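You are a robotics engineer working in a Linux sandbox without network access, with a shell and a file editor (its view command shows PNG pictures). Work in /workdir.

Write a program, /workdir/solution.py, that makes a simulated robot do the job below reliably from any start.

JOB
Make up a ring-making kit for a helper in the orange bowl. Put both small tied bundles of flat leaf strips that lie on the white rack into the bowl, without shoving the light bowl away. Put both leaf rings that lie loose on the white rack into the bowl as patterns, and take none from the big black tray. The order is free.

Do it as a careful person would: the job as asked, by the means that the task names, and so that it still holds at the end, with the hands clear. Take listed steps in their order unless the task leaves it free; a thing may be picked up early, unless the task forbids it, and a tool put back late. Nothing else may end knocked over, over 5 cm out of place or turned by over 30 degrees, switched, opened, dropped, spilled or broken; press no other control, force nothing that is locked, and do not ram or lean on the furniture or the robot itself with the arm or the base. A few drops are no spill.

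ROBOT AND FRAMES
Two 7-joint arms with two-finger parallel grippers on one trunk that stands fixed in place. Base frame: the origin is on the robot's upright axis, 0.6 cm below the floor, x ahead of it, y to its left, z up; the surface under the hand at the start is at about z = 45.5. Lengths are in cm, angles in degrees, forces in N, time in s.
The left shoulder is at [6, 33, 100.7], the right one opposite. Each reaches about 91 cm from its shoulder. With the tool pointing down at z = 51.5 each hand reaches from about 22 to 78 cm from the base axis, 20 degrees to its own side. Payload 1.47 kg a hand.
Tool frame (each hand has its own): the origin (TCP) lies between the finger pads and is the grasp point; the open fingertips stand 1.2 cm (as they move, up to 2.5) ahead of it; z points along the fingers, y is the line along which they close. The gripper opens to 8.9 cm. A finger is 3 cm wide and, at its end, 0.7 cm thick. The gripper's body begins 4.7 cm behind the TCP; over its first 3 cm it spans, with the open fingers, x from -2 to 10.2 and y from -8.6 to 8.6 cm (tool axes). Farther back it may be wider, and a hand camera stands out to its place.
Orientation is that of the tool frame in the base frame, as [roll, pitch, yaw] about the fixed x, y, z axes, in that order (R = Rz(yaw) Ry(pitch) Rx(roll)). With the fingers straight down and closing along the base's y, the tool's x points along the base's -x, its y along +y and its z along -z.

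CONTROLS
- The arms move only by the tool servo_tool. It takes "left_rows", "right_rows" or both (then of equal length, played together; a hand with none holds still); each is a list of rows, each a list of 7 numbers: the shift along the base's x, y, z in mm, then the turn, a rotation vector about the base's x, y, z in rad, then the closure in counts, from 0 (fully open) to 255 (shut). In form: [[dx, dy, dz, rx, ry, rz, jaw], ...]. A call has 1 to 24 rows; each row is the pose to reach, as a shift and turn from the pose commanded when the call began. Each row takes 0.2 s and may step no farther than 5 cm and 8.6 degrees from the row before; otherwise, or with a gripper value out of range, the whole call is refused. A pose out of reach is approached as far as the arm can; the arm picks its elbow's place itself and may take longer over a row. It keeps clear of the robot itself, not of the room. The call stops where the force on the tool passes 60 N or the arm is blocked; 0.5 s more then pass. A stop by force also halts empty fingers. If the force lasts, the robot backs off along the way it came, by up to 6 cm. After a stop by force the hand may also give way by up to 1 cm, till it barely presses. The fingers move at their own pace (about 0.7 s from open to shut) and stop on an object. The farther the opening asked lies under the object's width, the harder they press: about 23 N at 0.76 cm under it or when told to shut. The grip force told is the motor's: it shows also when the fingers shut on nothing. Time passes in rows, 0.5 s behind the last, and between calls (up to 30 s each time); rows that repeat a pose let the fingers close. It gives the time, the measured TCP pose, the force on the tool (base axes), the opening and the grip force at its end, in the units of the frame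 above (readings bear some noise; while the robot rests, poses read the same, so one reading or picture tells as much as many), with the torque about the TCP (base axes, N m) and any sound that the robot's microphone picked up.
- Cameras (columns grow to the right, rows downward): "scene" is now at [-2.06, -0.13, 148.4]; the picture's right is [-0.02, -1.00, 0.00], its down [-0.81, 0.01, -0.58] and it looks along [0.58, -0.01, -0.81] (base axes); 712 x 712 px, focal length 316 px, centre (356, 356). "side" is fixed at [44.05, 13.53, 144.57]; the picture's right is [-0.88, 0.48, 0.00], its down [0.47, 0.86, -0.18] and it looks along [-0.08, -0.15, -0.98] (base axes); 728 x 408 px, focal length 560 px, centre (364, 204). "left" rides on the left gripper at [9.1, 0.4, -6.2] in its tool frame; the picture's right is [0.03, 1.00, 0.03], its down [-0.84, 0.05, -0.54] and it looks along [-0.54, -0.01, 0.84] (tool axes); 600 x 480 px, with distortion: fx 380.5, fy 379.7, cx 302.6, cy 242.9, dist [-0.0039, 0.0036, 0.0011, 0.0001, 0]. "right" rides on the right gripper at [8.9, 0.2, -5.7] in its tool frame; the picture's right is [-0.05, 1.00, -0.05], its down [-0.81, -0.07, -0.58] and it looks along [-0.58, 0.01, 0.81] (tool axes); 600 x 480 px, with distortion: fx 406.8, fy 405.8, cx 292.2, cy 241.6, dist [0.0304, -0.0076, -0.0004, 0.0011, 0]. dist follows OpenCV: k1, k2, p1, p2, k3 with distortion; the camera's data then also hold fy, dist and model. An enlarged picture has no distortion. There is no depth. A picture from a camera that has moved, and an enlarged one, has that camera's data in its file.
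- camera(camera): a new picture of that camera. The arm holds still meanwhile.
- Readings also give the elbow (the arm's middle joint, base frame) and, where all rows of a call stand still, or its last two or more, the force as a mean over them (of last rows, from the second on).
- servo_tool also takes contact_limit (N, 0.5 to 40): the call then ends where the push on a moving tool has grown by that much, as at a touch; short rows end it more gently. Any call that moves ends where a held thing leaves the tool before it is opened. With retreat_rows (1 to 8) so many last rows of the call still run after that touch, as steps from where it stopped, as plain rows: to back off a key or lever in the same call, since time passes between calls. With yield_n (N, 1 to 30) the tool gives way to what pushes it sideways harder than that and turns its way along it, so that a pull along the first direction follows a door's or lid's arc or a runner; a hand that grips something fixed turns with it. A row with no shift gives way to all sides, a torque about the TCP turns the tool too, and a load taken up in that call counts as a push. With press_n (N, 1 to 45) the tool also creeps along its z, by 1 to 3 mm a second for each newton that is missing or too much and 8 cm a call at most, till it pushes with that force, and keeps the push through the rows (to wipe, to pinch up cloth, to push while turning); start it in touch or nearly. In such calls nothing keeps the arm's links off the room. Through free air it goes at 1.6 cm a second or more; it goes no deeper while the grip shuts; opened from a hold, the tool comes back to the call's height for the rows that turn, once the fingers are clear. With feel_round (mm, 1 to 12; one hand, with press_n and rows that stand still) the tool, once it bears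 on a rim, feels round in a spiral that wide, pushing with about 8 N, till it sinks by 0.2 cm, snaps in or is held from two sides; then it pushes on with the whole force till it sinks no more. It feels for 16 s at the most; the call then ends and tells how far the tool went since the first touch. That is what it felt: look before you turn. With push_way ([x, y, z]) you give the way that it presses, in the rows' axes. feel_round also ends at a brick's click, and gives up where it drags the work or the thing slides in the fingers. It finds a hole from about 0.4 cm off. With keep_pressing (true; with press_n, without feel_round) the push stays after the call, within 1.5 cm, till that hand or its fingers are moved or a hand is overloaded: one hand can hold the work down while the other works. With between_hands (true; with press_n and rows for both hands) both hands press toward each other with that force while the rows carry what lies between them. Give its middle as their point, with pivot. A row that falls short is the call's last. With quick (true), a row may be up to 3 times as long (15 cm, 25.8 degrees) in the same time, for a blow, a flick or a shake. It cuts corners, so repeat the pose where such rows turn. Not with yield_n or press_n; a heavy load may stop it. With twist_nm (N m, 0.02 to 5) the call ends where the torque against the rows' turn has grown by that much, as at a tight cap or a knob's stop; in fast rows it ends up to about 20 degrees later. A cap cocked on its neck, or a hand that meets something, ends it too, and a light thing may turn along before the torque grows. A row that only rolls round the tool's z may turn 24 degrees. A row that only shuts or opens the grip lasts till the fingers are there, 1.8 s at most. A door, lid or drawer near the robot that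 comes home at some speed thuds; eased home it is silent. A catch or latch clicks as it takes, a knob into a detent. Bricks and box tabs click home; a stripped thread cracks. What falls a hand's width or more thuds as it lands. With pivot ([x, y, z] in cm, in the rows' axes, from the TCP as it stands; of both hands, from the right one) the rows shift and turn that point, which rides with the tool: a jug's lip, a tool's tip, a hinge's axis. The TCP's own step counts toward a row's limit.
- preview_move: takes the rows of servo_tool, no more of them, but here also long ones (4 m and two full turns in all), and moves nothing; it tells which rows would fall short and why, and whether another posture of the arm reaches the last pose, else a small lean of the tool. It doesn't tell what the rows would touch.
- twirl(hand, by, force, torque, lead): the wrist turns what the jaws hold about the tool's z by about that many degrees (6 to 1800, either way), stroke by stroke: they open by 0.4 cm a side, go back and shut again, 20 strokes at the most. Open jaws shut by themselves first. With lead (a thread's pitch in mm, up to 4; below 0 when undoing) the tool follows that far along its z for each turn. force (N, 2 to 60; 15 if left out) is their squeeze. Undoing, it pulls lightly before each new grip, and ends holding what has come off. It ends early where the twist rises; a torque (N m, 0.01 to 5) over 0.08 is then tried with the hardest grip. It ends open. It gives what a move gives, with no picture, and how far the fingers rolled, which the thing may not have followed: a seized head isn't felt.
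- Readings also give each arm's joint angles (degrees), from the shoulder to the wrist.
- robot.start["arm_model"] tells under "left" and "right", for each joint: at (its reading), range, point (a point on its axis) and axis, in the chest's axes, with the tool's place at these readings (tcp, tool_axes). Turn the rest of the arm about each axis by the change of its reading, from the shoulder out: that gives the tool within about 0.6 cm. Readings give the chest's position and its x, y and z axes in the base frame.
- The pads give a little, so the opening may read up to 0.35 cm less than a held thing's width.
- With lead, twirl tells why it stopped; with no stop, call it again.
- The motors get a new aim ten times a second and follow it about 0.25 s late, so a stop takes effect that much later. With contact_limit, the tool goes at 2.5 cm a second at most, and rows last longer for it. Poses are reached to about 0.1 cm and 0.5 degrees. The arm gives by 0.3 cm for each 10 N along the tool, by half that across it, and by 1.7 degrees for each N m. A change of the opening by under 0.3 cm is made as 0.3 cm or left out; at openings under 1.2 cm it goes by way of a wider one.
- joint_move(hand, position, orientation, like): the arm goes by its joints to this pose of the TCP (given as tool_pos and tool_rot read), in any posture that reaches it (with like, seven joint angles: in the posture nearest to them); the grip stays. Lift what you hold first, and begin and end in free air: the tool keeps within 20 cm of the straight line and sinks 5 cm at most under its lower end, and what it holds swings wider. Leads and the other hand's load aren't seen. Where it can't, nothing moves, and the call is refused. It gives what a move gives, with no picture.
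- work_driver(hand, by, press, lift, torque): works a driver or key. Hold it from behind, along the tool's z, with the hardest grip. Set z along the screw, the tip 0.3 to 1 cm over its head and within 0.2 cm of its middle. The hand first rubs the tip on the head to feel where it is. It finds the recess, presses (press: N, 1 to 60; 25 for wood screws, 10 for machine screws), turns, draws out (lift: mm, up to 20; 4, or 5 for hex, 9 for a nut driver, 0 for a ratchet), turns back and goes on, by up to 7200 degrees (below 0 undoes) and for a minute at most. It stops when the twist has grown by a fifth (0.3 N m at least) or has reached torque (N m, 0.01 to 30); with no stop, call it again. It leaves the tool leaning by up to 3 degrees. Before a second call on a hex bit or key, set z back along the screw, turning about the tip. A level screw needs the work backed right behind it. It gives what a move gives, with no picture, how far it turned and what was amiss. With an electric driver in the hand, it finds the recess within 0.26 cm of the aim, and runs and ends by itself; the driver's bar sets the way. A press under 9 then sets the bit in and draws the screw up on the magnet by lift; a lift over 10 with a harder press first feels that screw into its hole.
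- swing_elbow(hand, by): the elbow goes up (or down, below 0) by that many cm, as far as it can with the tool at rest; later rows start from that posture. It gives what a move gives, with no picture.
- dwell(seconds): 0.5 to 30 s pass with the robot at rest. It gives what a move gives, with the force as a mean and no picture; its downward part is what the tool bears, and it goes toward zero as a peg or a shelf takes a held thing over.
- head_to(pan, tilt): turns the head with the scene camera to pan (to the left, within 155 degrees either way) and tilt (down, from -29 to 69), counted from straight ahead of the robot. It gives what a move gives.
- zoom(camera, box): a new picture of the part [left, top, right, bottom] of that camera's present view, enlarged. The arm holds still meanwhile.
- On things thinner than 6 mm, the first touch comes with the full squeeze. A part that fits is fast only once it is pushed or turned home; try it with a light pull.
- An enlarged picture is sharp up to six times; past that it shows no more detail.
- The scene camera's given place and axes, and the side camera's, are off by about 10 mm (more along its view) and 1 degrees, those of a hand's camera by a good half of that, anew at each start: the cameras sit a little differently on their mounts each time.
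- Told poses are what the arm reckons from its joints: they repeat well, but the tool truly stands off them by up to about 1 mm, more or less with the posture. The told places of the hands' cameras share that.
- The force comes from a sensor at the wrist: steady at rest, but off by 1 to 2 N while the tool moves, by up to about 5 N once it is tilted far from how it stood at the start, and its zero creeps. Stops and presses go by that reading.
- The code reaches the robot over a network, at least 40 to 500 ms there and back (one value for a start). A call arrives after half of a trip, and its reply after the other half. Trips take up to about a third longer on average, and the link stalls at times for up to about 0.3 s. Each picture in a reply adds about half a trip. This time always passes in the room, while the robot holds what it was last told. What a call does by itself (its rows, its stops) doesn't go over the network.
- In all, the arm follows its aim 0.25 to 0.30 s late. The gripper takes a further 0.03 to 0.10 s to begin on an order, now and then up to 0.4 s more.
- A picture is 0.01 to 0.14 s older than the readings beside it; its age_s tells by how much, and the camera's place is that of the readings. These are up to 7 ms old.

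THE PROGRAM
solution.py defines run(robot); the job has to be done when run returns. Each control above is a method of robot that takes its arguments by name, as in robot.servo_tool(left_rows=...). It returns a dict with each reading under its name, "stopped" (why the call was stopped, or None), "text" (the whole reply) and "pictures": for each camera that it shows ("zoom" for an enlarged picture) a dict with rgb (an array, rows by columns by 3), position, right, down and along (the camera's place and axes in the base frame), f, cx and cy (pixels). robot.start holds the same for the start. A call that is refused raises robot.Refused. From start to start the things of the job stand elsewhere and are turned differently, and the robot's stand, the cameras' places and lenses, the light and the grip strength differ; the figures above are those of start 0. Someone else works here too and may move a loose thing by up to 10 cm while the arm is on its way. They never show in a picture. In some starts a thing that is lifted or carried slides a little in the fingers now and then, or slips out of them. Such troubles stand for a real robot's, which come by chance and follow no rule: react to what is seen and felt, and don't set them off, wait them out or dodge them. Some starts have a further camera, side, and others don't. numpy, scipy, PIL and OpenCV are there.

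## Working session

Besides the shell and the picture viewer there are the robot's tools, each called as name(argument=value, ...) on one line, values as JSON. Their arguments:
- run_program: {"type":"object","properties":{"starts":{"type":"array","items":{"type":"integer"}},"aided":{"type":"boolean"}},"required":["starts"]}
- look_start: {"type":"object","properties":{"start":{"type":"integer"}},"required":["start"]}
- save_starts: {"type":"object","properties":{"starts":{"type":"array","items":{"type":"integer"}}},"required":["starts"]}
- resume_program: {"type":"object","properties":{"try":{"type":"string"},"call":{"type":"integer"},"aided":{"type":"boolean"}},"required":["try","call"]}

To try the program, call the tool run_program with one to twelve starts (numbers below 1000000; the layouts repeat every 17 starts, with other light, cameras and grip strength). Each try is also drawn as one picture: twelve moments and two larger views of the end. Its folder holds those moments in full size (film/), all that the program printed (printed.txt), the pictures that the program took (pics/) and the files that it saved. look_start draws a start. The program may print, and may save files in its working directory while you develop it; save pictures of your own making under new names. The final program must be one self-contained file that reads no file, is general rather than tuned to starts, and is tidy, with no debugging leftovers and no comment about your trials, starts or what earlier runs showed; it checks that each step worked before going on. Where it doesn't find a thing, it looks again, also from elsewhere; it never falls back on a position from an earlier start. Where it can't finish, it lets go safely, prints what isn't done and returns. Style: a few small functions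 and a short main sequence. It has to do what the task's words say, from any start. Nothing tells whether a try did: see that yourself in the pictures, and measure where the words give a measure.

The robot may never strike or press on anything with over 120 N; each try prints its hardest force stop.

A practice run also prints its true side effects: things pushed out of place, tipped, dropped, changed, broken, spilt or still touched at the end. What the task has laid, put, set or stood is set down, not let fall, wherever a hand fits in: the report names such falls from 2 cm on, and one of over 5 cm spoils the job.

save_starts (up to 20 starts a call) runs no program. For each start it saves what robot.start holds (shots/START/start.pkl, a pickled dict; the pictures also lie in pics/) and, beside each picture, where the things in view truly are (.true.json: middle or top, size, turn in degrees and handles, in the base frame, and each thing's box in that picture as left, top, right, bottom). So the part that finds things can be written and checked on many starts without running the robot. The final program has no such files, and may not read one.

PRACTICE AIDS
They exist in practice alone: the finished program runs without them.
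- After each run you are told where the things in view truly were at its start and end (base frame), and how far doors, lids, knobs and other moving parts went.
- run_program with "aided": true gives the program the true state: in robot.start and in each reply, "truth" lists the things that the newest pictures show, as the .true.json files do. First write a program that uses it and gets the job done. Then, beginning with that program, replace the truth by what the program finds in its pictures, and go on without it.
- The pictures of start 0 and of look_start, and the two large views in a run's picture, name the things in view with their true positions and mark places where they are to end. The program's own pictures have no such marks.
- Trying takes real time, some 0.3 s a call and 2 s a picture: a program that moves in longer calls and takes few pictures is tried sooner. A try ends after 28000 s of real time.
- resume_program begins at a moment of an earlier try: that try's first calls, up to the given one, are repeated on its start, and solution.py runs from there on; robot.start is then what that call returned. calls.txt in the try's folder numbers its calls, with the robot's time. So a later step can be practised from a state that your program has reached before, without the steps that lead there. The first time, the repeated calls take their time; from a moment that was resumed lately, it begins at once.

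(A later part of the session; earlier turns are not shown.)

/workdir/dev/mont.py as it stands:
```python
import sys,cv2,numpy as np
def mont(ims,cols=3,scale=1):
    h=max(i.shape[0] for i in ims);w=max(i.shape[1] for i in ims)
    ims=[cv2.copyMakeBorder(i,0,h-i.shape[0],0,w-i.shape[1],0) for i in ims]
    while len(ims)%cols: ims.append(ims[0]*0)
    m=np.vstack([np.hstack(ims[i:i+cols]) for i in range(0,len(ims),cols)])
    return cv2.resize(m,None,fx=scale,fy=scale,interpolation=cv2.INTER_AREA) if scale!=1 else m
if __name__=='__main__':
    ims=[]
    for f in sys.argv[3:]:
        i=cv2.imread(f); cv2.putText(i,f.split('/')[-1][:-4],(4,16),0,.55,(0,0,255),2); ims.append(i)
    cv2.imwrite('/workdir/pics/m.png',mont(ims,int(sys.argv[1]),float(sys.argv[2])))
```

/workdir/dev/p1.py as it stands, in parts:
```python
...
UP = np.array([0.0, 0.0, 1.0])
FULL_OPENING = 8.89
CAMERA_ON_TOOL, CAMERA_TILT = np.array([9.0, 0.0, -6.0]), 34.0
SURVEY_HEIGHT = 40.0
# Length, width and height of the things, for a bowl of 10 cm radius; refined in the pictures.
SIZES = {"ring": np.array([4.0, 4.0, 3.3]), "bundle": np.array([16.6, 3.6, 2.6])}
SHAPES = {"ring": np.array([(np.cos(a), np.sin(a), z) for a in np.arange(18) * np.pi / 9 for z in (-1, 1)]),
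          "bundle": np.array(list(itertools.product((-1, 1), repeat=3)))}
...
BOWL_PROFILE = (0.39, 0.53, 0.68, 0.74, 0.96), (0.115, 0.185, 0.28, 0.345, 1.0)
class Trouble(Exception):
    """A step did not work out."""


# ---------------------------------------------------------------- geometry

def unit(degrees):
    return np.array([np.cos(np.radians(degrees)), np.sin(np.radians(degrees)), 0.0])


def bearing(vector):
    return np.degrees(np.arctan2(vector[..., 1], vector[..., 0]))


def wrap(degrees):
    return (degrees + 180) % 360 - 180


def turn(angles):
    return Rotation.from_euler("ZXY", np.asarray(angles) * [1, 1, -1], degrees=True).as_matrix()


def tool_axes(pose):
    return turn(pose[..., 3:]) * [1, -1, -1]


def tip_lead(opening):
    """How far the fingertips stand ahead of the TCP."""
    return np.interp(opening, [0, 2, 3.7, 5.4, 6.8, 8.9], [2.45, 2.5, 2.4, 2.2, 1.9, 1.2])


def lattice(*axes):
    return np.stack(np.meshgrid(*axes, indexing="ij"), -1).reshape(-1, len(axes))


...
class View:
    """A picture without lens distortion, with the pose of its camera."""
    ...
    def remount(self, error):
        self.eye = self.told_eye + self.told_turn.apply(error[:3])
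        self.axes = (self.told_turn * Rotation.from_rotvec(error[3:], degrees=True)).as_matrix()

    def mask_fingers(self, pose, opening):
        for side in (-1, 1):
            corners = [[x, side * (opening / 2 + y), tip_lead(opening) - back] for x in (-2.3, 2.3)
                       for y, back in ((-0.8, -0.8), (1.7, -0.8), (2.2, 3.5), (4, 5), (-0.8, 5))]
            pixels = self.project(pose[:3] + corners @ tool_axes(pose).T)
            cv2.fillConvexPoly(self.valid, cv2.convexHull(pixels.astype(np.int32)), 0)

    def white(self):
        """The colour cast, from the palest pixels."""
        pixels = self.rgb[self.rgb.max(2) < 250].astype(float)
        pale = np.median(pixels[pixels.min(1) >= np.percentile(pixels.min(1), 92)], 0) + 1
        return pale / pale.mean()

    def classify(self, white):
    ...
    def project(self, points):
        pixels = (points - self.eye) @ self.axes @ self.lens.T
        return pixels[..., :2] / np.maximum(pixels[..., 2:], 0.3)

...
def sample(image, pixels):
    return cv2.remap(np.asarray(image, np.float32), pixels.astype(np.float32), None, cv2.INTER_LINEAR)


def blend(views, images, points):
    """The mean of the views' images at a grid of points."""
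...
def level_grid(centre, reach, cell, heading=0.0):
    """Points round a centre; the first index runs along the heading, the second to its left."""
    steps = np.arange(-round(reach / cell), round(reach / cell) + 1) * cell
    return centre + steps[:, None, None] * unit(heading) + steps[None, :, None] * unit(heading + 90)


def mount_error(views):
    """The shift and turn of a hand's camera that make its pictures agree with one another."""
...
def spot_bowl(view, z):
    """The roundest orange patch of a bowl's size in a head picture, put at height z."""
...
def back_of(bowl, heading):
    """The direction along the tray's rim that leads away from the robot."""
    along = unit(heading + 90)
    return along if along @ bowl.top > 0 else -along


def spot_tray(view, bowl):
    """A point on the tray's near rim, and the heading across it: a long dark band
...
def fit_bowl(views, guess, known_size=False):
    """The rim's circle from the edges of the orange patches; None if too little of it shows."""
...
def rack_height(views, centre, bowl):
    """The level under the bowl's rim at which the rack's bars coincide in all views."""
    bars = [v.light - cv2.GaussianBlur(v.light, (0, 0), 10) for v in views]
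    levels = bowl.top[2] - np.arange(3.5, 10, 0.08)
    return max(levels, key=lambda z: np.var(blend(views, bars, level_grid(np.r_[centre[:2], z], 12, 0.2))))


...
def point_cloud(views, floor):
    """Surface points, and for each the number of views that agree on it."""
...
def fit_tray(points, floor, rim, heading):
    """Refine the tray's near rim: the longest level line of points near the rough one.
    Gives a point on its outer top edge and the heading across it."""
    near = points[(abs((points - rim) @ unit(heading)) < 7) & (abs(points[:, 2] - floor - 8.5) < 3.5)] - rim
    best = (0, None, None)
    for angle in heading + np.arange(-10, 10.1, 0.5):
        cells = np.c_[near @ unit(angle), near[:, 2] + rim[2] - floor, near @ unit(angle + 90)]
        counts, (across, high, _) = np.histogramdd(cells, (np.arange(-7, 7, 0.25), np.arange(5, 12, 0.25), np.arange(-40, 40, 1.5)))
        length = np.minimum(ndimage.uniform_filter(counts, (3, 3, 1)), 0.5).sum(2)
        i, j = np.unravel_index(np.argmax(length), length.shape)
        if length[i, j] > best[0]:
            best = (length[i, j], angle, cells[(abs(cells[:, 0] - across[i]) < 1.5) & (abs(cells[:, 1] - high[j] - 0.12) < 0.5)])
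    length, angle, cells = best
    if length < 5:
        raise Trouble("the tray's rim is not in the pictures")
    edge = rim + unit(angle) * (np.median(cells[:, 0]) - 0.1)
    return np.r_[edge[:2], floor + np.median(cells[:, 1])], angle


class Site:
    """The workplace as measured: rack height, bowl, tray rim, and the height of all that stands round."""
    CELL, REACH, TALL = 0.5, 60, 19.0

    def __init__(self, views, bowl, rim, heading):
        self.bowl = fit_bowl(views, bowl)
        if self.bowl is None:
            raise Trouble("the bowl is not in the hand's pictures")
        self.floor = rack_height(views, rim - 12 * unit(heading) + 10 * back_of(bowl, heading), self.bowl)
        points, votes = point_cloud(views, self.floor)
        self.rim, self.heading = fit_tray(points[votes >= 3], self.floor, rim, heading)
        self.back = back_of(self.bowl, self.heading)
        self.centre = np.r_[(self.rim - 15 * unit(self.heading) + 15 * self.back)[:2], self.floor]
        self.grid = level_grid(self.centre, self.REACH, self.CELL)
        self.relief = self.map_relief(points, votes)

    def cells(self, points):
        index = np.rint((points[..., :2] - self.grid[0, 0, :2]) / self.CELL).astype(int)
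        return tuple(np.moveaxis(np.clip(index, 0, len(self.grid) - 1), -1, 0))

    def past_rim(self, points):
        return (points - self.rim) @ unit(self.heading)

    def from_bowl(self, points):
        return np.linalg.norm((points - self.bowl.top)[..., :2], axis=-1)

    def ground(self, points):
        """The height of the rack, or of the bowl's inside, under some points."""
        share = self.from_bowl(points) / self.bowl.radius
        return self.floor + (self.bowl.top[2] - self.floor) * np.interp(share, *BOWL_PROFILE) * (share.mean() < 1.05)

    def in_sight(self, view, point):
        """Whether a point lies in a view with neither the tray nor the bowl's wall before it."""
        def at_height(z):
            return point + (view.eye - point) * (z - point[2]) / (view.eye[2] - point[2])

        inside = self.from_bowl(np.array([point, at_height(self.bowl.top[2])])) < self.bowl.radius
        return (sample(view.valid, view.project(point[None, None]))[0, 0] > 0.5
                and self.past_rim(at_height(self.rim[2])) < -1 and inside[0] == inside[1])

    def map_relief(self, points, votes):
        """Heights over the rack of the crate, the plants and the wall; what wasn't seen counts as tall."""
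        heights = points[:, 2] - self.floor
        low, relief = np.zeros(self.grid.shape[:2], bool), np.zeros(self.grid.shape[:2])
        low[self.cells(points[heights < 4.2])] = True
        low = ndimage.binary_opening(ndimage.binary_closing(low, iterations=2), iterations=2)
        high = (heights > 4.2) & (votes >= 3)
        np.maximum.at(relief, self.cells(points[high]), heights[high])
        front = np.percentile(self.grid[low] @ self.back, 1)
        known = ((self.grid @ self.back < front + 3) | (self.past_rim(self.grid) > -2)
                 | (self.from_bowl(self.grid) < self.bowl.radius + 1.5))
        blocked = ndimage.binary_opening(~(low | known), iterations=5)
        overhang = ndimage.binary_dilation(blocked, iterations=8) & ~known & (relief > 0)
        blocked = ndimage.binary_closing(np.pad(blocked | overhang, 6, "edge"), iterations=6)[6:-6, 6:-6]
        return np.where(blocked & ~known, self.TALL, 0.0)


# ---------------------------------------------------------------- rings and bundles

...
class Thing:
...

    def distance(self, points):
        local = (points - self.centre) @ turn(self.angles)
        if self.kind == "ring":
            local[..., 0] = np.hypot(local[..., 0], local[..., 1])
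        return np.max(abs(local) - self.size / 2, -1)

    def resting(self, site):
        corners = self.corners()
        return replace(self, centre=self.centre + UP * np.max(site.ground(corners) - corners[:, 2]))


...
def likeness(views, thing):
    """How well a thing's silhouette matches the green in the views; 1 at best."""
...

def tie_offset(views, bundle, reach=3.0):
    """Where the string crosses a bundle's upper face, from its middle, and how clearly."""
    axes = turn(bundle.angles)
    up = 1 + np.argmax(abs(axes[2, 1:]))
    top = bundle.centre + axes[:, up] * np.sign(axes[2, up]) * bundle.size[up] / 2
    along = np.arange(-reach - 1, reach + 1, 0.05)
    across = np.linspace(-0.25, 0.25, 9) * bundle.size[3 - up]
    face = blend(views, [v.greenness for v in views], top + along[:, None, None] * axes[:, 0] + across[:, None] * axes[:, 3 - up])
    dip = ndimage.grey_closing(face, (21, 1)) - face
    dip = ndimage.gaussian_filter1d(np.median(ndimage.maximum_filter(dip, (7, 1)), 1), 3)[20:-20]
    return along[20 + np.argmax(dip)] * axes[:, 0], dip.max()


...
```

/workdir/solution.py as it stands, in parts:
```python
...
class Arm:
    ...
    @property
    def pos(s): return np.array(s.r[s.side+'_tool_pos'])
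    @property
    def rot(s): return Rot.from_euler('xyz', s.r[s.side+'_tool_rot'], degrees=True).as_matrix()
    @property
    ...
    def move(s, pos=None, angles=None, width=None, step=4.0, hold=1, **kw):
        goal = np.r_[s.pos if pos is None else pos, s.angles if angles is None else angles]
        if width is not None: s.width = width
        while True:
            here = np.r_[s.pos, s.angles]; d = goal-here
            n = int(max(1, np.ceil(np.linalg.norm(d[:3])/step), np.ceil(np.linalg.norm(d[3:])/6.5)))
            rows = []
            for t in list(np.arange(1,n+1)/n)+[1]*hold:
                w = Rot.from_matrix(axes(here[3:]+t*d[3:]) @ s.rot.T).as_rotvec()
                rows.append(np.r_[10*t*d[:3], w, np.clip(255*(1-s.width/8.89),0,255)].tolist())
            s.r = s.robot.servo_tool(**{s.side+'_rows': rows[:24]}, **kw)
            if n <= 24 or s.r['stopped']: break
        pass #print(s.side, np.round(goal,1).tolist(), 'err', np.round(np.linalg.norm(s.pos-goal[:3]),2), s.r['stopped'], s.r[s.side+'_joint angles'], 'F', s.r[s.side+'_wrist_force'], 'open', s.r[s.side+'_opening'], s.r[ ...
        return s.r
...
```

```bash
cd /workdir/dev; python3 - <<'E'
s=open('p1.py').read()
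s=s.replace('''CAMERA_ON_TOOL, CAMERA_TILT = np.array([9.0, 0.0, -6.0]), 34.0
SURVEY_HEIGHT = 40.0
# Length, width and height of the things, for a bowl of 10 cm radius; refined in the pictures.
SIZES = {"ring": np.array([4.0, 4.0, 3.3]), "bundle": np.array([16.6, 3.6, 2.6])}
''','''CAMERA_ON_TOOL, CAMERA_AIM = np.array([9.0, 0.0, -6.0]), 24.0  # aimed a little beside the fingers
SURVEY_HEIGHT = 39.0
# Camera place and aim, from the bowl toward the rack's back and toward the tray, and the wrist's twist.
SURVEY = [((0, -1), (0, 2), 130), ((-2, 11), (0, 11), 95), ((0, 23), (2, 20), 60), ((2, 33), (4, 24), 95),
          ((14, 33), (14, 24), 120), ((12, 22), (12, 20), 135), ((12, 9), (12, 8), 100),
          ((22, 10), (26, 14), 55), ((25, 21), (30, 20), 45), ((24, 32), (28, 23), 60)]
# Length, width and height of the things, for a bowl of 10 cm radius.
SIZES = {"ring": np.array([4.1, 4.1, 3.45]), "bundle": np.array([16.85, 3.75, 2.72])}
''')
s=s.replace("(np.median(cells[:, 0]) - 0.1)","(np.median(cells[:, 0]) - 0.9)")
# site
a=s.index('class Site'); b=s.index('# ---------------------------------------------------------------- rings')
s=s[:a]+'''class Site:
    """The workplace as measured: the rack's height, the bowl, the tray's rim, the room round them, the things."""
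    CELL, REACH, TALL = 0.5, 60, 19.0

    def __init__(self, views, bowl, rim, heading):
        self.bowl = fit_bowl(views, bowl)
        if self.bowl is None:
            raise Trouble("the bowl is not in the hand's pictures")
        self.floor = rack_height(views, rim - 12 * unit(heading) + 10 * back_of(bowl, heading), self.bowl)
        points, votes = point_cloud(views, self.floor)
        self.rim, self.heading = fit_tray(points[votes >= 3], self.floor, rim, heading)
        self.back = back_of(self.bowl, self.heading)
        self.centre = np.r_[(self.rim - 15 * unit(self.heading) + 15 * self.back)[:2], self.floor]
        self.grid = level_grid(self.centre, self.REACH, self.CELL)
        self.room = self.CELL * ndimage.distance_transform_edt(~self.map_tall(points, votes))
        self.things = find_things(views, self)

    def map_tall(self, points, votes):
        """Where the crate, the plants and the wall stand; what wasn't seen to be low counts as tall."""
        low, high = np.zeros((2, *self.grid.shape[:2]), bool)
        raised = points[:, 2] > self.floor + 4.2
        low[self.cells(points[~raised])] = high[self.cells(points[raised & (votes >= 3)])] = True
        low = ndimage.binary_opening(ndimage.binary_closing(low, iterations=2), iterations=2)
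        known = (((self.grid - self.bowl.top) @ self.back < -self.bowl.radius) | (self.past_rim(self.grid) > -2)
                 | (self.from_bowl(self.grid) < self.bowl.radius + 1.5))
        tall = ndimage.binary_opening(~(low | known), iterations=5)
        tall |= ndimage.binary_dilation(tall, iterations=8) & high & ~known
        return ndimage.binary_closing(np.pad(tall, 6, "edge"), iterations=6)[6:-6, 6:-6] & ~known

    def cells(self, points):
        index = np.rint((points[..., :2] - self.grid[0, 0, :2]) / self.CELL).astype(int)
        return tuple(np.moveaxis(np.clip(index, 0, len(self.grid) - 1), -1, 0))

    def past_rim(self, points):
        return (points - self.rim) @ unit(self.heading)

    def from_bowl(self, points):
        return np.linalg.norm((points - self.bowl.top)[..., :2], axis=-1)

    def over_bowl(self, points):
        return self.from_bowl(points) < self.bowl.radius

    def bowl_inside(self, points):
        return self.floor + (self.bowl.top[2] - self.floor) * np.interp(self.from_bowl(points) / self.bowl.radius, *BOWL_PROFILE)

    def in_sight(self, view, point):
        """Whether a point lies in a view with neither the tray nor the bowl's wall before it."""
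        def at_height(z):
            return point + (view.eye - point) * (z - point[2]) / (view.eye[2] - point[2])

        return (sample(view.valid, view.project(point[None, None]))[0, 0] > 0.5
                and self.past_rim(at_height(self.rim[2])) < -0.2
                and self.over_bowl(at_height(self.bowl.top[2])) == self.over_bowl(point))

    def clearance(self, poses, shape):
        """For each pose, how near points that ride with the tool come to anything."""
        points = poses[:, None, :3] + shape @ tool_axes(poses).transpose(0, 2, 1)
        past, z = self.past_rim(points), points[..., 2]
        return np.min([np.maximum(-past, z - self.rim[2] - np.clip(0.35 * past, 0, 4.5)),
                       np.maximum(self.from_bowl(points) - self.bowl.radius, z - self.bowl_inside(points)),
                       np.maximum(self.room[self.cells(points)], z - self.floor - self.TALL) - 0.5,
                       *(thing.distance(points) + 0.6 for thing in self.things)], axis=(0, 2))


'''+s[b:]
s=s.replace('''        return replace(self, centre=self.centre + UP * np.max(site.ground(corners) - corners[:, 2]))''','''        ground = site.bowl_inside(corners) if site.over_bowl(self.centre) else site.floor
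        return replace(self, centre=self.centre + UP * np.max(ground - corners[:, 2]))''')
a=s.index('def tie_offset')
s=s[:a]+'''def tie_clarity(views, bundle):
    """How clearly a string crosses the middle of a bundle's upper face; 1 at best."""
    top = np.r_[bundle.centre[:2], bundle.corners()[:, 2].max()]
    face = blend(views, [v.greenness for v in views], level_grid(top, 3, 0.05, bundle.angles[0])[:, 44:77:4])
    dip = ndimage.maximum_filter(ndimage.grey_closing(face, (21, 1)) - face, (7, 1))
    return min(ndimage.gaussian_filter1d(np.median(dip, 1), 3)[20:-20].max() / 0.055, 1)


def settle(views, site, thing):
    """Shift and turn a resting thing till it fits the views."""
    def changed(step):
        return replace(thing, centre=thing.centre + [step[0], step[1], 0],
                       angles=thing.angles + [100 / thing.size[0] * step[2], 0, 0]).resting(site)

    fit = minimize(lambda step: -likeness(views, changed(step)), np.zeros(3), method="Nelder-Mead",
                   options={"initial_simplex": 0.6 * np.eye(4, 3) - 0.15, "xatol": 0.05, "fatol": 0.003, "maxfev": 80})
    fitted = changed(fit.x)
    return replace(fitted, score=-fit.fun * (tie_clarity(views, fitted) if thing.kind == "bundle" else 1))


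def rough_things(views, site, kind):
    """Likely places on the open rack and in the bowl, by matching a footprint to the green."""
    cell, size = 0.25, SIZES[kind] * site.bowl.radius / 10
    grid = level_grid(site.centre + 0.6 * size[2] * UP, 42, cell)
    grid[site.over_bowl(grid), 2] = Thing(kind, site.bowl.top, np.zeros(3), size).resting(site).centre[2]
    green = blend(views, [v.layers[..., 0] for v in views], grid) * (site.past_rim(grid) < 2)
    open_rack = (site.past_rim(grid) < 0.5) & (site.room[site.cells(grid)] > 0)
    patch = level_grid(np.zeros(3), size[0] / 2 + 2, cell)
    for roll in (0, 90):
        hollow = kind == "ring" and roll == 0
        shapes = [Thing(kind, np.zeros(3), np.array([heading, roll, 0.0]), size)
                  for heading in ([0] if hollow else np.arange(0, 180, 100 / size[0]))]
        scores = []
        for shape in shapes:
            beyond = shape.distance(patch)
            inside = (beyond < 0.2) & ((beyond > -0.5) | (not hollow))
            around = ~inside & (beyond < 1.5) & (abs(beyond) > 0.9)
            scores.append(cv2.filter2D(green, -1, inside / inside.sum() - around / around.sum()) * open_rack)
        best, which = np.max(scores, 0), np.argmax(scores, 0)
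        peaks = map(tuple, np.argwhere((best == ndimage.maximum_filter(best, 13)) & (best > 0.02)))
        for at in sorted(peaks, key=lambda at: -best[at])[:12 if kind == "ring" else 4]:
            yield replace(shapes[which[at]], centre=grid[at]).resting(site)


def find_things(views, site):
    """The bundles and rings on the open rack and in the bowl, the surest of each kind first."""
    def apart(thing):
        return all(other.distance(thing.centre) > 0.8 for other in found)

    found = []
    for kind in ("bundle", "ring"):
        fitted = []
        for guess in filter(apart, rough_things(views, site, kind)):
            clear = [v for v in views if site.in_sight(v, guess.centre)]
            if len(clear) >= 2:
                fitted.append(settle(clear, site, guess))
        for thing in sorted(fitted, key=lambda t: -t.score):
            if thing.score > 0.6 and apart(thing):
                found.append(thing)
    return found
'''
open('p1.py','w').write(s)
E
cat > p2.py <<'E'


# ---------------------------------------------------------------- the arms

def hand_shape(opening):
    """Points on the outside of the fingers, the gripper's body and its camera, in the tool frame."""
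    def chain(*points):
        return np.concatenate([np.linspace(a, b, 5) for a, b in zip(points, points[1:])])

    lead, half = tip_lead(opening), opening / 2
    knuckle = np.array([0.8, 5.6 + 0.36 * opening, -3.8 - 0.38 * opening])
    side = chain((1.5, half + 0.7, lead), (1.5, half + 1.3, lead - 2), (1.5, half + 1.3, lead - 4.3),
                 knuckle, knuckle - 3 * UP, (3.8, 4.4, -15), (5, 5, -26))
    camera = chain((-5.7, 1.7, -8.5), (-2.4, 1.7, -4.7), (11, 1.7, -4.7), (11, 1.7, -10.5))
    half_hand = np.concatenate([side, side * [0, 1, 1], side * [-1, 1, 1], camera])
    return np.concatenate([half_hand, half_hand * [1, -1, 1]])


def backed_off(poses, distance):
    return poses - np.asarray(distance)[..., None] * (tool_axes(poses)[..., 2] @ np.eye(3, 6))


def steps(stops, length):
    """Poses in short steps along some stops, without the first."""
    legs = []
    for a, b in zip(stops, stops[1:]):
        count = max(np.linalg.norm(b[:3] - a[:3]) / length, np.linalg.norm(b[3:] - a[3:]) / 6.5, 1)
        legs.append(np.linspace(a, b, int(np.ceil(count)) + 1)[1:])
    return np.concatenate(legs)


class Arm:
    def __init__(self, robot, side):
        self.robot, self.side, self.reading = robot, side, robot.start
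        self.sign = 1 if side == "left" else -1
        self.shoulder = np.array([6.0, 33.0 * self.sign, 100.7])
        self.asked_opening, self.mount, self.white = FULL_OPENING, None, None

    def read(self, name):
        return self.reading[f"{self.side}_{name}"]

    @property
    def pose(self):
        axes = Rotation.from_euler("xyz", self.read("tool_rot"), degrees=True).as_matrix()
        angles = Rotation.from_matrix(axes * [1, -1, -1]).as_euler("ZXY", degrees=True)
        return np.r_[self.read("tool_pos"), angles * [1, 1, -1]]

    def holds(self):
        return self.read("grip_force") > 1 and self.read("opening") > 1.5

    def twist(self, poses):
        return self.sign * wrap(bearing(poses[..., :3] - self.shoulder) - poses[..., 3])

    def strain(self, poses):
        """0 for an easy pose, 1 and more where the arm is stretched or its wrist bent or twisted far."""
        along = tool_axes(poses)[..., 2]
        span = poses[..., :3] - 24.7 * along - self.shoulder
        axial, radial = np.sum(span * along, -1), np.linalg.norm(np.cross(span, along), axis=-1) - 7.6
        excess = [(np.hypot(axial, radial) - 59) / 3, (50 - np.degrees(np.arctan2(radial, axial))) / 30,
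                  (abs(self.twist(poses) - 60) - 50) / 80, (abs(self.twist(poses)) - 150) / 15]
        return np.sum(np.maximum(excess, 0) ** 2, 0)

    def unwound(self, stops):
        """The present pose and the stops, with headings that don't wind the wrist past its end."""
        stops = np.array([self.pose, *stops])
        stops[:, 3] = bearing(stops[:, :3] - self.shoulder) - self.sign * self.twist(stops)
        return stops

    def rows(self, poses):
        turns = Rotation.from_matrix(tool_axes(poses) @ tool_axes(self.pose).T).as_rotvec()
        jaw = np.clip(255 * (1 - self.asked_opening / FULL_OPENING), 0, 255)
        return {f"{self.side}_rows": np.c_[10 * (poses - self.pose)[:, :3], turns, np.full(len(poses), jaw)].tolist()}

    def can_go(self, stops):
        path = steps(self.unwound(stops), 4)
        text = self.robot.preview_move(**self.rows(path[::-(len(path) // 24 + 1)][::-1]))["text"]
        dbg("preview", text[:200]) #DBG
        return "would fall short" not in text

    def go(self, *stops, opening=None, step=4.5, **limits):
        """Move along the stops; raises Trouble where the move is cut short."""
        if opening is not None:
            self.asked_opening = opening
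        path = steps(self.unwound(stops), step)
        for first in range(0, len(path), 24):
            self.reading = self.robot.servo_tool(**self.rows(path[first:first + 24]), **limits)
            dbg_move(self, path[first:first + 24][-1]) #DBG
            if self.reading["stopped"]:
                raise Trouble(self.reading["stopped"])

    def set_fingers(self, opening):
        self.go(self.pose, self.pose, opening=opening)

    def park(self):
        """Go aside and up, out of the head camera's view."""
        pose = np.array([42, 45 * self.sign, 85, -100 * self.sign, 0, 0.0])
        orientation = Rotation.from_matrix(tool_axes(pose)).as_euler("xyz", degrees=True)
        try:
            self.reading = self.robot.joint_move(hand=self.side, position=pose[:3].tolist(),
                                                 orientation=orientation.tolist(), like=[-18, 0, 0, 140, 0, 40, -118])
        except self.robot.Refused:
            self.go(np.r_[self.pose[:2], pose[2], self.pose[3:]], pose)

    def picture(self):
        view = View(self.robot.camera(camera=self.side)["pictures"][self.side])
        view.mask_fingers(self.pose, self.read("opening"))
        if self.mount is not None:
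            view.remount(self.mount)
            view.classify(self.white)
        return view

    def look(self, eye, target, twist):
        """Take a picture of a target from a place, with about that twist of the wrist."""
        headings = bearing(eye - self.shoulder) - self.sign * np.arange(twist, 20, -5)
        along = (target - eye) / np.linalg.norm(target - eye) @ turn(np.outer(headings, [1, 0, 0]))
        poses = np.c_[np.tile(eye, (len(headings), 1)), headings, np.degrees(np.arctan2(along[:, 1], -along[:, 2])),
                      CAMERA_AIM + np.degrees(np.arcsin(along[:, 0]))]
        poses[:, :3] -= tool_axes(poses) @ CAMERA_ON_TOOL
        self.go(poses[np.argmin(self.strain(poses) + 0.2 * np.arange(len(poses)))], opening=FULL_OPENING)
        return self.picture()

    def survey(self, outlooks):
        """Take pictures from several places; the first time, calibrate the camera on them."""
        views = [self.look(*outlook) for outlook in outlooks]
        if self.mount is None:
            self.mount, self.white = mount_error(views), np.median([view.white() for view in views], 0)
            for view in views:
                view.remount(self.mount)
                view.classify(self.white)
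        return views


# ---------------------------------------------------------------- planning

def route(arm, site, goal, shape):
    """The stops of the lowest way over the rack on which the hand and its load stay clear."""
    start, end = arm.unwound([goal])
    depth = np.r_[((end - start)[:3] @ site.back) * site.back, (end - start)[3:] / 2]
    for rise, via in itertools.product((0, 2, 5, 9, 14), ((start + end) / 2, start + depth, end - depth)):
        stops = np.array([start, via, end])
        stops[:, 2] = np.maximum(stops[:, 2], min(start[2], end[2]) + rise)
        if site.clearance(steps(stops, 1.5), shape).min() > 0.9:
            break
    return [*stops, end]


def best_way(arm, site, poses, costs, hovers, shape):
    """The index of the cheapest pose that the arm can get to, and the stops up to the place over it."""
    costs = costs + arm.strain(poses) + arm.strain(hovers) / 2
    for _ in range(10):
        best = np.argmin(costs)
        if not costs[best] < 40:
            break
        stops = route(arm, site, hovers[best], shape)
        dbg("plan", poses[best].round(1), "cost", costs[best].round(2), "strain", arm.strain(poses[best]).round(2), "twist", arm.twist(poses[best]).round()) #DBG
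        if arm.can_go([*stops, poses[best]]):
            return best, stops
        costs += 3 * (abs(wrap(poses[:, 3] - poses[best, 3])) < 25) * (np.linalg.norm(poses[:, 4:] - poses[best, 4:], axis=1) < 8)
        costs[best] = np.inf
    raise OutOfReach("no clear way for this hand")


def crowding(clearance):
    return np.where(clearance < 0.25, np.inf, 4 * np.maximum(1.4 - clearance, 0) ** 2)


def grips(site, thing, angles):
    """For some tool angles, the poses that straddle a thing with the fingertips just off
    what it rests on, and the openings for them."""
    poses = np.c_[np.tile(thing.centre, (len(angles), 1)), angles]
    axes, corners = tool_axes(poses), thing.corners()
    openings = np.ptp(axes[..., 1] @ corners.T, axis=1) + 1.1
    lowest = thing.centre[2] + 2.4 * axes[:, 2, 2] - 1.5 * abs(axes[:, 2, 0]) - (openings / 2 + 0.7) * abs(axes[:, 2, 1])
    wanted = corners[:, 2].min() + (0.9 if thing.kind == "ring" else 0.55)
    return backed_off(poses, (lowest - wanted) / axes[:, 2, 2]), openings


def plan_grip(arm, site, thing):
    """Tool angles, opening and way for taking a thing without touching its neighbours."""
    if thing.kind == "ring":
        headings = thing.angles[0] + np.array([-90, 90]) if thing.angles[1] else np.arange(0, 360, 15)
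    else:
        headings = thing.angles[0] + np.array([0, 180])
    angles = lattice(headings, np.arange(-24, 25, 4), np.arange(-36, 37, 6))
    poses, openings = grips(site, thing, angles)
    costs = (angles[:, 1] / 14) ** 2 + (angles[:, 2] / 22) ** 2
    for i in np.flatnonzero(arm.strain(poses) < 40):
        costs[i] += crowding(site.clearance(backed_off(poses[i], [0, 2, 4, HOVER]), hand_shape(openings[i])).min())
    best, stops = best_way(arm, site, poses, costs, backed_off(poses, 2 * HOVER), hand_shape(FULL_OPENING))
    dbg("grip clearance", site.clearance(backed_off(poses[best], [0, 2, 4, HOVER]), hand_shape(openings[best])).round(2), "opening", openings[best].round(2)) #DBG
    return angles[best], openings[best], stops


def plan_release(arm, site, load):
    """The pose in the bowl for what the hand holds, the way there, and the thing as it will lie.
    Rings stand side by side on the bottom; bundles lie side by side over them."""
    thing, mates = load.thing, [t for t in site.things if t.kind == load.thing.kind and site.over_bowl(t.centre)]
    headings = np.arange(0, 360, 10) + (mates[0].angles[0] if mates else 0)
    beside = thing.size[1] / 2 + 0.4
    offsets = np.arange(-2.4, 2.41, 0.08) * beside if mates else np.array([-beside, beside])
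    choices = lattice(headings, offsets)
    laid = [replace(thing, centre=site.bowl.top + offset * unit(heading + (90 if thing.kind == "bundle" else 0)),
                    angles=thing.angles + [heading - load.pose[3], 0, 0]).resting(site) for heading, offset in choices]
    poses = load.poses_for(np.array([t.centre for t in laid]) + 0.3 * UP, choices[:, 0])
    gaps = np.array([min((mate.distance(t.edges()).min() for mate in mates), default=1) for t in laid])
    costs = (crowding(site.clearance(poses, hand_shape(thing.size[1] + 0.6)) + 0.6) + crowding(gaps + 0.9)
             + 2 * np.maximum(abs(choices[:, 1]) - beside, 0) + abs(arm.twist(poses) - arm.twist(arm.pose)) / 150)
    hovers = poses.copy()
    hovers[:, 2] = np.maximum(load.carrying_height(site), poses[:, 2] + 1)
    best, stops = best_way(arm, site, poses, costs, hovers, load.shape())
    dbg("release", choices[best].round(2), "gap", gaps[best].round(2), "clear", site.clearance(poses[best:best+1], hand_shape(thing.size[1] + 0.6)).round(2)) #DBG
    return poses[best], stops, laid[best]


@dataclass
class Load:
    """A thing in the fingers, by where it lay and the pose in which it was taken."""
    thing: Thing
    pose: np.ndarray

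    def shape(self):
        return np.concatenate([hand_shape(self.thing.size[1]), (self.thing.edges() - self.pose[:3]) @ tool_axes(self.pose)])

    def poses_for(self, centres, headings):
        poses = np.c_[centres, headings, np.tile([0, self.pose[5]], (len(centres), 1))]
        poses[:, :3] -= tool_axes(poses) @ ((self.thing.centre - self.pose[:3]) @ tool_axes(self.pose))
        return poses

    def carrying_height(self, site):
        top = max([site.bowl.top[2]] + [t.corners()[:, 2].max() for t in site.things])
        return top + 1.8 + self.pose[2] - self.thing.corners()[:, 2].min()


# ---------------------------------------------------------------- the job

def pick(arm, site, thing):
    """Take a thing, after a last close look at it, and lift it to carrying height."""
    site.things.remove(thing)
    angles, opening, stops = plan_grip(arm, site, thing)
    arm.go(*stops, opening=opening)
    for distance in (HOVER, 0):
        view = arm.picture()
        seen = settle([view], site, thing)
        dbg_thing("close look", seen) #DBG
        if seen.score < 0.5 or np.linalg.norm(seen.centre - thing.centre) > 1:
            raise Trouble(f"the {thing.kind} is no longer where it was")
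        pose = grips(site, seen, angles[None])[0][0]
        arm.go(backed_off(pose, distance), **({} if distance else {"contact_limit": 6}))
    arm.set_fingers(seen.size[1] - 0.8)
    dbg_look(arm, "gripped") #DBG
    if not arm.holds():
        raise Trouble(f"the fingers closed beside the {thing.kind}")
    load = Load(seen, arm.pose)
    arm.go(backed_off(pose, (pose[2] - load.carrying_height(site)) / tool_axes(pose)[2, 2]), step=1.5)
    dbg_look(arm, "lifted") #DBG
    return load


def set_down(arm, pose, width):
    """Lower the load to a pose, or till it touches, let go and draw the hand out."""
    try:
        arm.go(pose, contact_limit=3)
    except Trouble:
        if not arm.holds() or np.linalg.norm(arm.pose[:3] - pose[:3]) > 2.5:
            raise
    dbg_look(arm, "lowered") #DBG
    arm.set_fingers(width + 0.6)
    dbg_look(arm, "released") #DBG
    arm.go(backed_off(arm.pose, 4), step=1)
    arm.go(backed_off(arm.pose, 8))


def place(arm, site, load):
    pose, stops, laid = plan_release(arm, site, load)
    arm.go(*stops, step=3)
    dbg_look(arm, "over bowl") #DBG
    set_down(arm, pose, load.thing.size[1])
    twist = np.clip(arm.twist(arm.pose), 70, 130)
    views = [arm.look(site.bowl.top + 25 * UP + shift * site.back, site.bowl.top - 3 * UP, twist) for shift in (-4, 4)]
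    seen = settle(views, site, laid)
    dbg_thing("laid", laid); dbg_thing("seen", seen) #DBG
    for t in find_things(views, site): dbg_thing("  found", t) #DBG
    site.things.append(seen)


def find_workplace(robot):
    """The bowl and the tray's rim, roughly, from the head camera."""
    for pan in (None, 0, 35, -35, 70, -70):
        if pan is not None:
            robot.head_to(pan=pan, tilt=60)
        view = View(robot.camera(camera="scene")["pictures"]["scene"])
        view.classify(view.white())
        bowl = spot_bowl(view, 49)
        if bowl:
            return bowl, *spot_tray(view, bowl)
    raise Trouble("no orange bowl is in sight")


def run(robot):
    robot = dbg_start(robot) #DBG
    arms = [Arm(robot, "left"), Arm(robot, "right")]
    for arm in arms:
        arm.park()
    bowl, rim, heading = find_workplace(robot)
    ways = np.array([back_of(bowl, heading), unit(heading)])
    foot = bowl.top - 6.5 * UP
    outlooks = [(foot + eye @ ways + SURVEY_HEIGHT * UP, foot + aim @ ways, twist) for eye, aim, twist in SURVEY]
    arm = arms[0] if (foot + (30, 20) @ ways)[1] > 0 else arms[1]
    site = Site(arm.survey(outlooks), bowl, rim, heading)
    dbg_site(site, arm) #DBG
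    for thing in sorted(site.things, key=lambda t: t.kind != "ring"):
        place(arm, site, pick(arm, site, thing))
    arm.park()
E
cat > dbg.py <<'E'


# debugging aids
import pickle as _pickle
np.set_printoptions(suppress=True, linewidth=220)
_S = {"truth": [], "log": [], "n": 0, "last": {}}

def dbg(*a): print(*a)

class _Spy:
    def __init__(s, robot): s._r = robot; s.start = robot.start; s.Refused = robot.Refused
    def __getattr__(s, name):
        f = getattr(s._r, name)
        def g(**kw):
            r = f(**kw); _S["n"] += 1
            if r.get("pictures"):
                if "truth" in r: _S["truth"] = r["truth"]
                _pickle.dump(dict(r, reading=_S["last"]), open("v%03d.pkl" % _S["n"], "wb"))
            elif "left_tool_pos" in r or "right_tool_pos" in r: _S["last"] = {k: v for k, v in r.items() if k != "truth"}
            return r
        return g

def dbg_start(robot): return _Spy(robot)

def dbg_move(arm, goal):
    r = arm.reading
    snd = [v for k, v in r.items() if "sound" in k or "hear" in k]
    print("  #%d t%.0f" % (_S["n"], r["clock"]), arm.side[0], goal.round(1), "err %.2f" % np.linalg.norm(arm.pose[:3] - goal[:3]), np.round(arm.read("joint angles")).astype(int), "F", arm.read("wrist_force"), "open", arm.read("opening"), arm.read("grip_force"), r["stopped"] or "", *snd)

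def _task():
    return [t for t in _S["truth"] if t["name"] in ("leaf ring", "fresh strip bundle", "orange bowl")]

def dbg_thing(tag, t):
    c = [u for u in _task() if t.kind in u["name"]]
    u = min(c, key=lambda u: np.linalg.norm(u["centre"] - t.centre)) if c else None
    print(tag, "#%d" % _S["n"], t.kind, t.centre.round(2), t.angles.round(), "score %.2f" % t.score, *(("err", (t.centre - u["centre"]).round(2), "yaw", u["yaw"], "tilt", u["tilt"]) if u else ()))

def dbg_look(arm, tag):
    if not LOOKS: return
    arm.picture(); p = arm.pose[:3]
    print(tag, "#%d" % _S["n"], "tcp", p, *["| %s %s yaw %s tilt %s z %s" % (t["name"][-4:], t["centre"], t["yaw"], t["tilt"], t["foot_top_z"]) for t in _task() if np.linalg.norm((t["centre"] - p)[:2]) < 6])

def dbg_site(site, arm):
    print("SITE", arm.side, "floor %.2f" % site.floor, "bowl", site.bowl.top.round(2), round(site.bowl.radius, 2), "rim", site.rim.round(1), site.heading, "mount", arm.mount.round(2))
    for t in site.things: print("  ", t.kind, t.centre.round(2), t.angles.round(), round(t.score, 2))
    d = dict(site.__dict__); d["bowl"] = site.bowl.__dict__; d["things"] = [t.__dict__ for t in site.things]
    _pickle.dump(dict(site=d, mount=arm.mount, white=arm.white, side=arm.side), open("site%03d.pkl" % _S["n"], "wb"))
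E
python3 - <<'E'
s=open('/workdir/dev/p1.py').read()
s=s.replace('''    """A step did not work out."""
''','''    """A step did not work out."""


class OutOfReach(Trouble):
    """This hand finds no way to a thing."""
''')
s=s.replace('''FULL_OPENING = 8.89
''','''FULL_OPENING = 8.89
HOVER = 6.5  # how far before a grip the hand takes its last look
''')
s=s.replace('''    def distance(self, points):''','''    def edges(self):
        corners = self.corners()
        return corners if self.kind == "ring" else np.concatenate(np.linspace(corners[:4], corners[4:], 9))

    def distance(self, points):''')
open('/workdir/dev/main.py','w').write(s+open('/workdir/dev/p2.py').read())
E
cat > build.py <<'E'
import sys
s=open('/workdir/dev/main.py').read()
mode=sys.argv[1]
if mode=='final':
    s=''.join(l for l in s.splitlines(True) if '#DBG' not in l)
else:
    s+=open('/workdir/dev/dbg.py').read()+'\nLOOKS = %s\n'%(mode=='looks')
    if len(sys.argv)>2: s+=open(sys.argv[2]).read()
open('/workdir/solution.py','w').write(s)
compile(s,'solution.py','exec')
print(len(s.splitlines()),'lines')
E
python3 build.py looks
```

```text
872 lines
```

run_program(starts=[0], aided=true)

```text
start 0: the program crashed; ended at 91 s after 60 calls; force stops 0; side effects: stray ring is still touched; picture: runs/011_start0/film.png
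truly, at the start (base frame, cm): fresh strip bundle middle [37.6, -5.1, 46.9], turned 9.0 degrees; orange bowl middle [38.2, 19.8, 48.8], turned -86.0 degrees; fresh strip bundle middle [36.8, 4.2, 46.9], turned -178.0 degrees; leaf ring middle [52.4, -2.6, 47.2], turned -81.0 degrees; leaf ring middle [68.7, -2.6, 47.4], turned -89.0 degrees; leaf strip middle [65.4, 23.5, 57.4], turned -120.0 degrees; leaf strip middle [68.7, 23.5, 57.8], turned -69.0 degrees; leaf strip middle [68.8, 31.0, 57.6], turned -84.0 degrees; leaf strip middle [61.7, 25.9, 54.7], turned -88.0 degrees; leaf strip middle [68.6, 32.6, 57.4], turned -67.0 degrees; leaf ring middle [57.4, -29.3, 53.8], turned -6.0 degrees; leaf strip middle [69.0, 34.4, 57.9], turned -111.0 degrees; leaf strip middle [65.3, 36.8, 57.1], turned -86.0 degrees; leaf ring middle [48.5, -17.2, 53.0], turned 173.0 degrees; leaf ring middle [57.1, -20.6, 51.3], turned -156.0 degrees; leaf ring middle [69.9, -23.2, 54.3], turned 84.0 degrees
truly, at the end (base frame, cm): fresh strip bundle middle [37.6, -5.1, 46.9], turned 9.0 degrees; orange bowl middle [38.2, 19.8, 48.8], turned -86.0 degrees; fresh strip bundle middle [36.8, 4.2, 46.9], turned -178.0 degrees; leaf ring middle [38.3, 18.5, 51.4], turned -56.0 degrees; leaf ring middle [37.9, 17.0, 48.0], turned -50.0 degrees; cabbage seedling middle [37.3, 38.3, 51.4], turned -90.0 degrees; cabbage seedling middle [48.2, 37.7, 54.9], turned -90.0 degrees; long-leaved seedling middle [42.9, 37.5, 54.9], turned -90.0 degrees; leaf strip middle [57.4, 10.2, 45.8], turned 2.0 degrees; cabbage seedling middle [48.7, 35.3, 52.5], turned -90.0 degrees; long-leaved seedling middle [23.4, 36.1, 50.3], turned -90.0 degrees; cabbage seedling middle [39.3, 42.3, 53.7], turned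 -90.0 degrees; leaf strip middle [61.7, 25.9, 54.7], turned -88.0 degrees; cabbage seedling middle [50.4, 37.5, 54.5], turned -90.0 degrees; cabbage seedling middle [46.1, 42.4, 55.6], turned -90.0 degrees; long-leaved seedling middle [29.1, 52.0, 49.5], turned -90.0 degrees

close look #49 ring [52.43 -2.7  47.25] [6. 0. 0.] score 0.87 err [ 0.03 -0.1   0.05] yaw -81.0 tilt 0
  #50 t77 r [52.4 -2.7 55.3 60.   0.   0. ] err 0.11 [ 42  64  -8  95  19  22 -39] F [-0.2, 0.1, -0.1] open 5.2 0.0 
close look #51 ring [52.51 -2.71 47.25] [-2.  0.  0.] score 0.89 err [ 0.11 -0.11  0.05] yaw -81.0 tilt 0
  #52 t80 r [52.5 -2.7 48.8 60.   0.   0. ] err 0.09 [ 41  75  -7  86  21  20 -41] F [-0.2, 0.0, 0.0] open 5.2 0.0 
  #53 t82 r [52.6 -2.8 48.8 60.   0.1  0.2] err 0.09 [ 41  75  -7  86  21  20 -41] F [0.1, 0.0, 1.2] open 3.52 3.9 
gripped #54 tcp [52.57 -2.76 48.94] | ring [52.6, -2.7, 47.2] yaw -81.0 tilt 0 z [45.5, 49.0]
  #55 t84 r [52.5 -2.7 57.  60.   0.   0. ] err 0.11 [ 42  61  -8  98  20  23 -40] F [-0.2, 0.1, -0.2] open 3.52 4.1 
lifted #56 tcp [52.47 -2.72 56.94] | ring [52.5, -2.7, 55.2] yaw -81.0 tilt 0 z [53.5, 57.0]
plan [38.2 18.4 50.  85.7  0.   0.2] cost 1.01 strain 0.0 twist 28.0
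preview every row is in reach
release [85.73 -1.38] gap -0.0 clear [0.87]
  #58 t88 r [38.2 18.4 57.  85.7  0.   0.2] err 0.07 [ 63  67  -6  82  11  31 -34] F [-0.4, 0.2, 0.0] open 3.52 4.3 
over bowl #59 tcp [38.15 18.48 57.01] | bowl [38.2, 19.8, 48.8] yaw -86.0 tilt 0 z [45.5, 52.0] | ring [38.2, 18.5, 55.3] yaw -56.0 tilt 0 z [53.6, 57.0] | ring [37.8, 17.1, 48.0] yaw -50.0 tilt 0 z [46.3, 49.7]
  #60 t90 r [38.2 18.4 50.  85.7  0.   0.2] err 3.04 [ 63  74  -6  77  11  30 -34] F [-0.2, 0.3, -0.1] open 3.52 4.2 stopped in row 2 (right hand): the force on the tool changed by as much as was asked; the commanded pose now lies on the row's line, as far along as the tool got
Traceback (most recent call last):
  File "solution.py", line 822, in run
    place(arm, site, pick(arm, site, thing))
    ~~~~~^^^^^^^^^^^^^^^^^^^^^^^^^^^^^^^^^^^
  File "solution.py", line 787, in place
    set_down(arm, pose, load.thing.size[1])
    ~~~~~~~~^^^^^^^^^^^^^^^^^^^^^^^^^^^^^^^
  File "solution.py", line 772, in set_down
    arm.go(pose, contact_limit=3)
    ~~~~~~^^^^^^^^^^^^^^^^^^^^^^^
  File "solution.py", line 599, in go
    raise Trouble(self.reading["stopped"])
<run_path>.Trouble: stopped in row 2 (right hand): the force on the tool changed by as much as was asked; the commanded pose now lies on the row's line, as far along as the tool got
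```

```bash
cd /workdir; head -48 runs/011_start0/printed.txt | cut -c1-220; ls runs/011_start0/pics/*.png | tail -18 | xargs python3 dev/mont.py 5 0.6
```

```text
  #4 t8 r [ 45.8  16.4  72.6 146.7   3.7  21.6] err 0.13 [  29   60   24   71    0   60 -103] F [0.8, 0.1, 0.5] open 8.87 0.0 
  #6 t10 r [ 44.2   5.1  72.6 146.4  -1.6  21.6] err 0.10 [  14   42   27  107    4   41 -115] F [0.3, 0.2, 0.2] open 8.87 0.1 
  #8 t13 r [ 42.4  -8.7  72.  100.   -3.7  27.8] err 0.10 [ -19   32   46  141   37    8 -117] F [0.1, -0.3, 0.4] open 8.87 0.0 
  #10 t15 r [ 46.6 -16.4  71.7 122.6  -9.5  33.3] err 0.11 [ -30   37   39  130   22   31 -141] F [0.8, -0.7, 0.0] open 8.87 0.1 
  #12 t16 r [ 59.5 -15.1  71.8 141.5 -10.2  32. ] err 0.03 [ -16   56   31   87    4   59 -140] F [0.1, 0.1, 0.6] open 8.87 0.0 
  #14 t18 r [ 58.5  -3.9  72.3 162.8  -2.8  24.9] err 0.11 [   5   62   29   69   -8   70 -136] F [0.0, 0.6, 0.4] open 8.87 0.0 
  #16 t20 r [ 57.2   6.6  72.3 137.7  -1.1  25. ] err 0.07 [  13   63   28   69   -1   59 -109] F [0.7, -0.1, 0.4] open 8.87 0.0 
  #18 t23 r [64.   2.6 73.1 91.6 -5.7 18. ] err 0.02 [ 18  52  14  86   7  30 -74] F [0.1, -0.4, 0.5] open 8.87 0.1 
  #20 t25 r [65.4 -7.  72.1 72.6 -6.5 27.6] err 0.10 [  2  48  22 103  18  12 -76] F [0.2, -0.7, 0.3] open 8.87 0.1 
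  #22 t27 r [ 64.9 -16.2  71.3  79.   -3.2  37.8] err 0.18 [ -26   54   39  105   19   19 -101] F [0.4, -1.0, 0.1] open 8.87 0.1 
SITE right floor 45.52 bowl [38.21 19.82 51.82] 10.04 rim [40.9 -9.9 53.6] 270.0 mount [ 0.3  -0.2  -1.01 -0.35  0.05 -0.45]
   bundle [37.65 -5.17 46.88] [9. 0. 0.] 0.86
   bundle [36.69  4.19 46.88] [2. 0. 0.] 0.83
   ring [68.81 -2.71 47.25] [-10.   0.   0.] 0.83
   ring [52.45 -2.62 47.25] [-1.  0.  0.] 0.78
plan [68.  -3.  49.6 45.  -8.  18. ] cost 1.76 strain 0.77 twist 19.0
preview every row is in reach
grip clearance [1.39 1.77 2.13 2.14] opening 5.64
  #25 t45 r [64.  -4.6 61.9 45.  -8.  18. ] err 0.18 [ 38  62 -10  94  34   7 -44] F [-0.3, -0.5, 0.0] open 5.68 0.1 
close look #26 ring [68.83 -2.71 47.25] [-4.  0.  0.] score 0.70 err [ 0.13 -0.11 -0.15] yaw -89.0 tilt 4
  #27 t47 r [66.  -3.8 55.7 45.  -8.  18. ] err 0.08 [ 36  74  -9  80  32   8 -42] F [-0.4, -0.7, 0.2] open 5.68 0.2 
close look #28 ring [68.83 -2.76 47.25] [-2.  0.  0.] score 0.76 err [ 0.13 -0.16 -0.15] yaw -89.0 tilt 4
  #29 t50 r [68.  -3.1 49.6 45.  -8.  18. ] err 0.12 [ 35  91 -12  58  29  14 -37] F [0.1, 0.0, -0.1] open 5.68 0.1 
  #30 t51 r [68.2 -3.  49.6 45.1 -8.  18.1] err 0.10 [ 35  90 -12  58  30  14 -36] F [-0.3, -0.2, 1.9] open 3.55 5.4 
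gripped #31 tcp [68.12 -3.02 49.73] | ring [68.9, -2.7, 47.4] yaw -89.0 tilt 4 z [45.5, 49.2]
  #32 t54 r [65.3 -4.2 57.8 45.  -8.  18. ] err 0.13 [ 37  70  -9  85  34   7 -45] F [-0.1, -0.4, 0.0] open 3.55 4.8 
lifted #33 tcp [65.26 -4.17 57.72] | ring [66.0, -3.8, 55.4] yaw -89.0 tilt 4 z [53.5, 57.2]
plan [37.7 16.7 51.  80.   0.  18.1] cost 0.1 strain 0.08 twist 23.0
preview every row is in reach
release [80.   -2.46] gap 1 clear [1.76]
  #35 t57 r [37.7 16.7 57.8 80.   0.  18.1] err 0.07 [ 52  61   8 102  28   1 -53] F [0.3, -0.3, 0.4] open 3.55 5.5 
over bowl #36 tcp [37.76 16.72 57.86] | bowl [38.2, 19.8, 48.8] yaw -86.0 tilt 0 z [45.5, 52.0] | ring [37.8, 17.4, 55.5] yaw -54.0 tilt 7 z [53.5, 57.4]
  #37 t61 r [37.7 16.7 51.  80.   0.  18.1] err 0.05 [ 50  74  10  93  26  -3 -55] F [0.2, 0.1, 1.5] open 3.55 5.5 
lowered #38 tcp [37.73 16.69 51.  ] | bowl [38.2, 19.8, 48.8] yaw -86.0 tilt 0 z [45.5, 52.0] | ring [37.7, 17.3, 48.5] yaw -54.0 tilt 6 z [46.5, 50.5]
  #39 t62 r [37.7 16.7 51.  80.  -0.1 18.5] err 0.12 [ 50  74  10  93  26  -3 -55] F [-0.2, -0.3, 0.2] open 4.73 0.2 
released #40 tcp [37.74 16.61 50.91] | bowl [38.2, 19.8, 48.8] yaw -86.0 tilt 0 z [45.5, 52.0] | ring [37.8, 17.1, 48.0] yaw -50.0 tilt 0 z [46.3, 49.7]
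  #41 t64 r [37.5 15.4 54.7 80.   0.  18.4] err 0.11 [ 48  66  11 101  26  -4 -55] F [0.1, 0.0, 0.1] open 4.73 0.0 
  #42 t65 r [37.1 12.9 62.4 80.   0.  18.5] err 0.06 [ 45  51  12 115  26  -2 -55] F [-0.2, -0.3, 0.2] open 4.73 0.1 
  #43 t68 r [ 39.3  15.5  68.3 131.9  -6.1  18.6] err 0.08 [ 32  48  21 107   7  20 -94] F [0.0, 0.0, 0.3] open 8.87 0.0 
  #45 t69 r [ 44.2  15.1  67.3 125.6   6.6  28.7] err 0.11 [ 24  60  25  85  11  44 -95] F [0.2, 0.1, 0.1] open 8.87 0.2 
laid #46 ring [37.79 17.4  48.16] [33.  0.  0.] score 0.76 err [-0.01  0.3   0.16] yaw -50.0 tilt 0
seen #46 ring [37.46 18.66 47.97] [16.  0.  0.] score 0.02 err [-0.34  1.56 -0.03] yaw -50.0 tilt 0
  found #46 bundle [36.93  3.9  46.88] [2. 0. 0.] score 0.82 err [ 0.13 -0.3  -0.02] yaw -178.0 tilt 0
plan [52.5 -2.6 48.8 60.   0.   0. ] cost 0.0 strain 0.0 twist 27.0
preview every row is in reach
grip clearance [2.79 3.   3.41 4.  ] opening 5.17
  #48 t76 r [52.5 -2.6 61.8 60.   0.   0. ] err 0.09 [ 44  53 -11 102  19  26 -39] F [-0.1, -0.1, -0.1] open 5.2 0.0 
close look #49 ring [52.43 -2.7  47.25] [6. 0. 0.] score 0.87 err [ 0.03 -0.1   0.05] yaw -81.0 tilt 0
```

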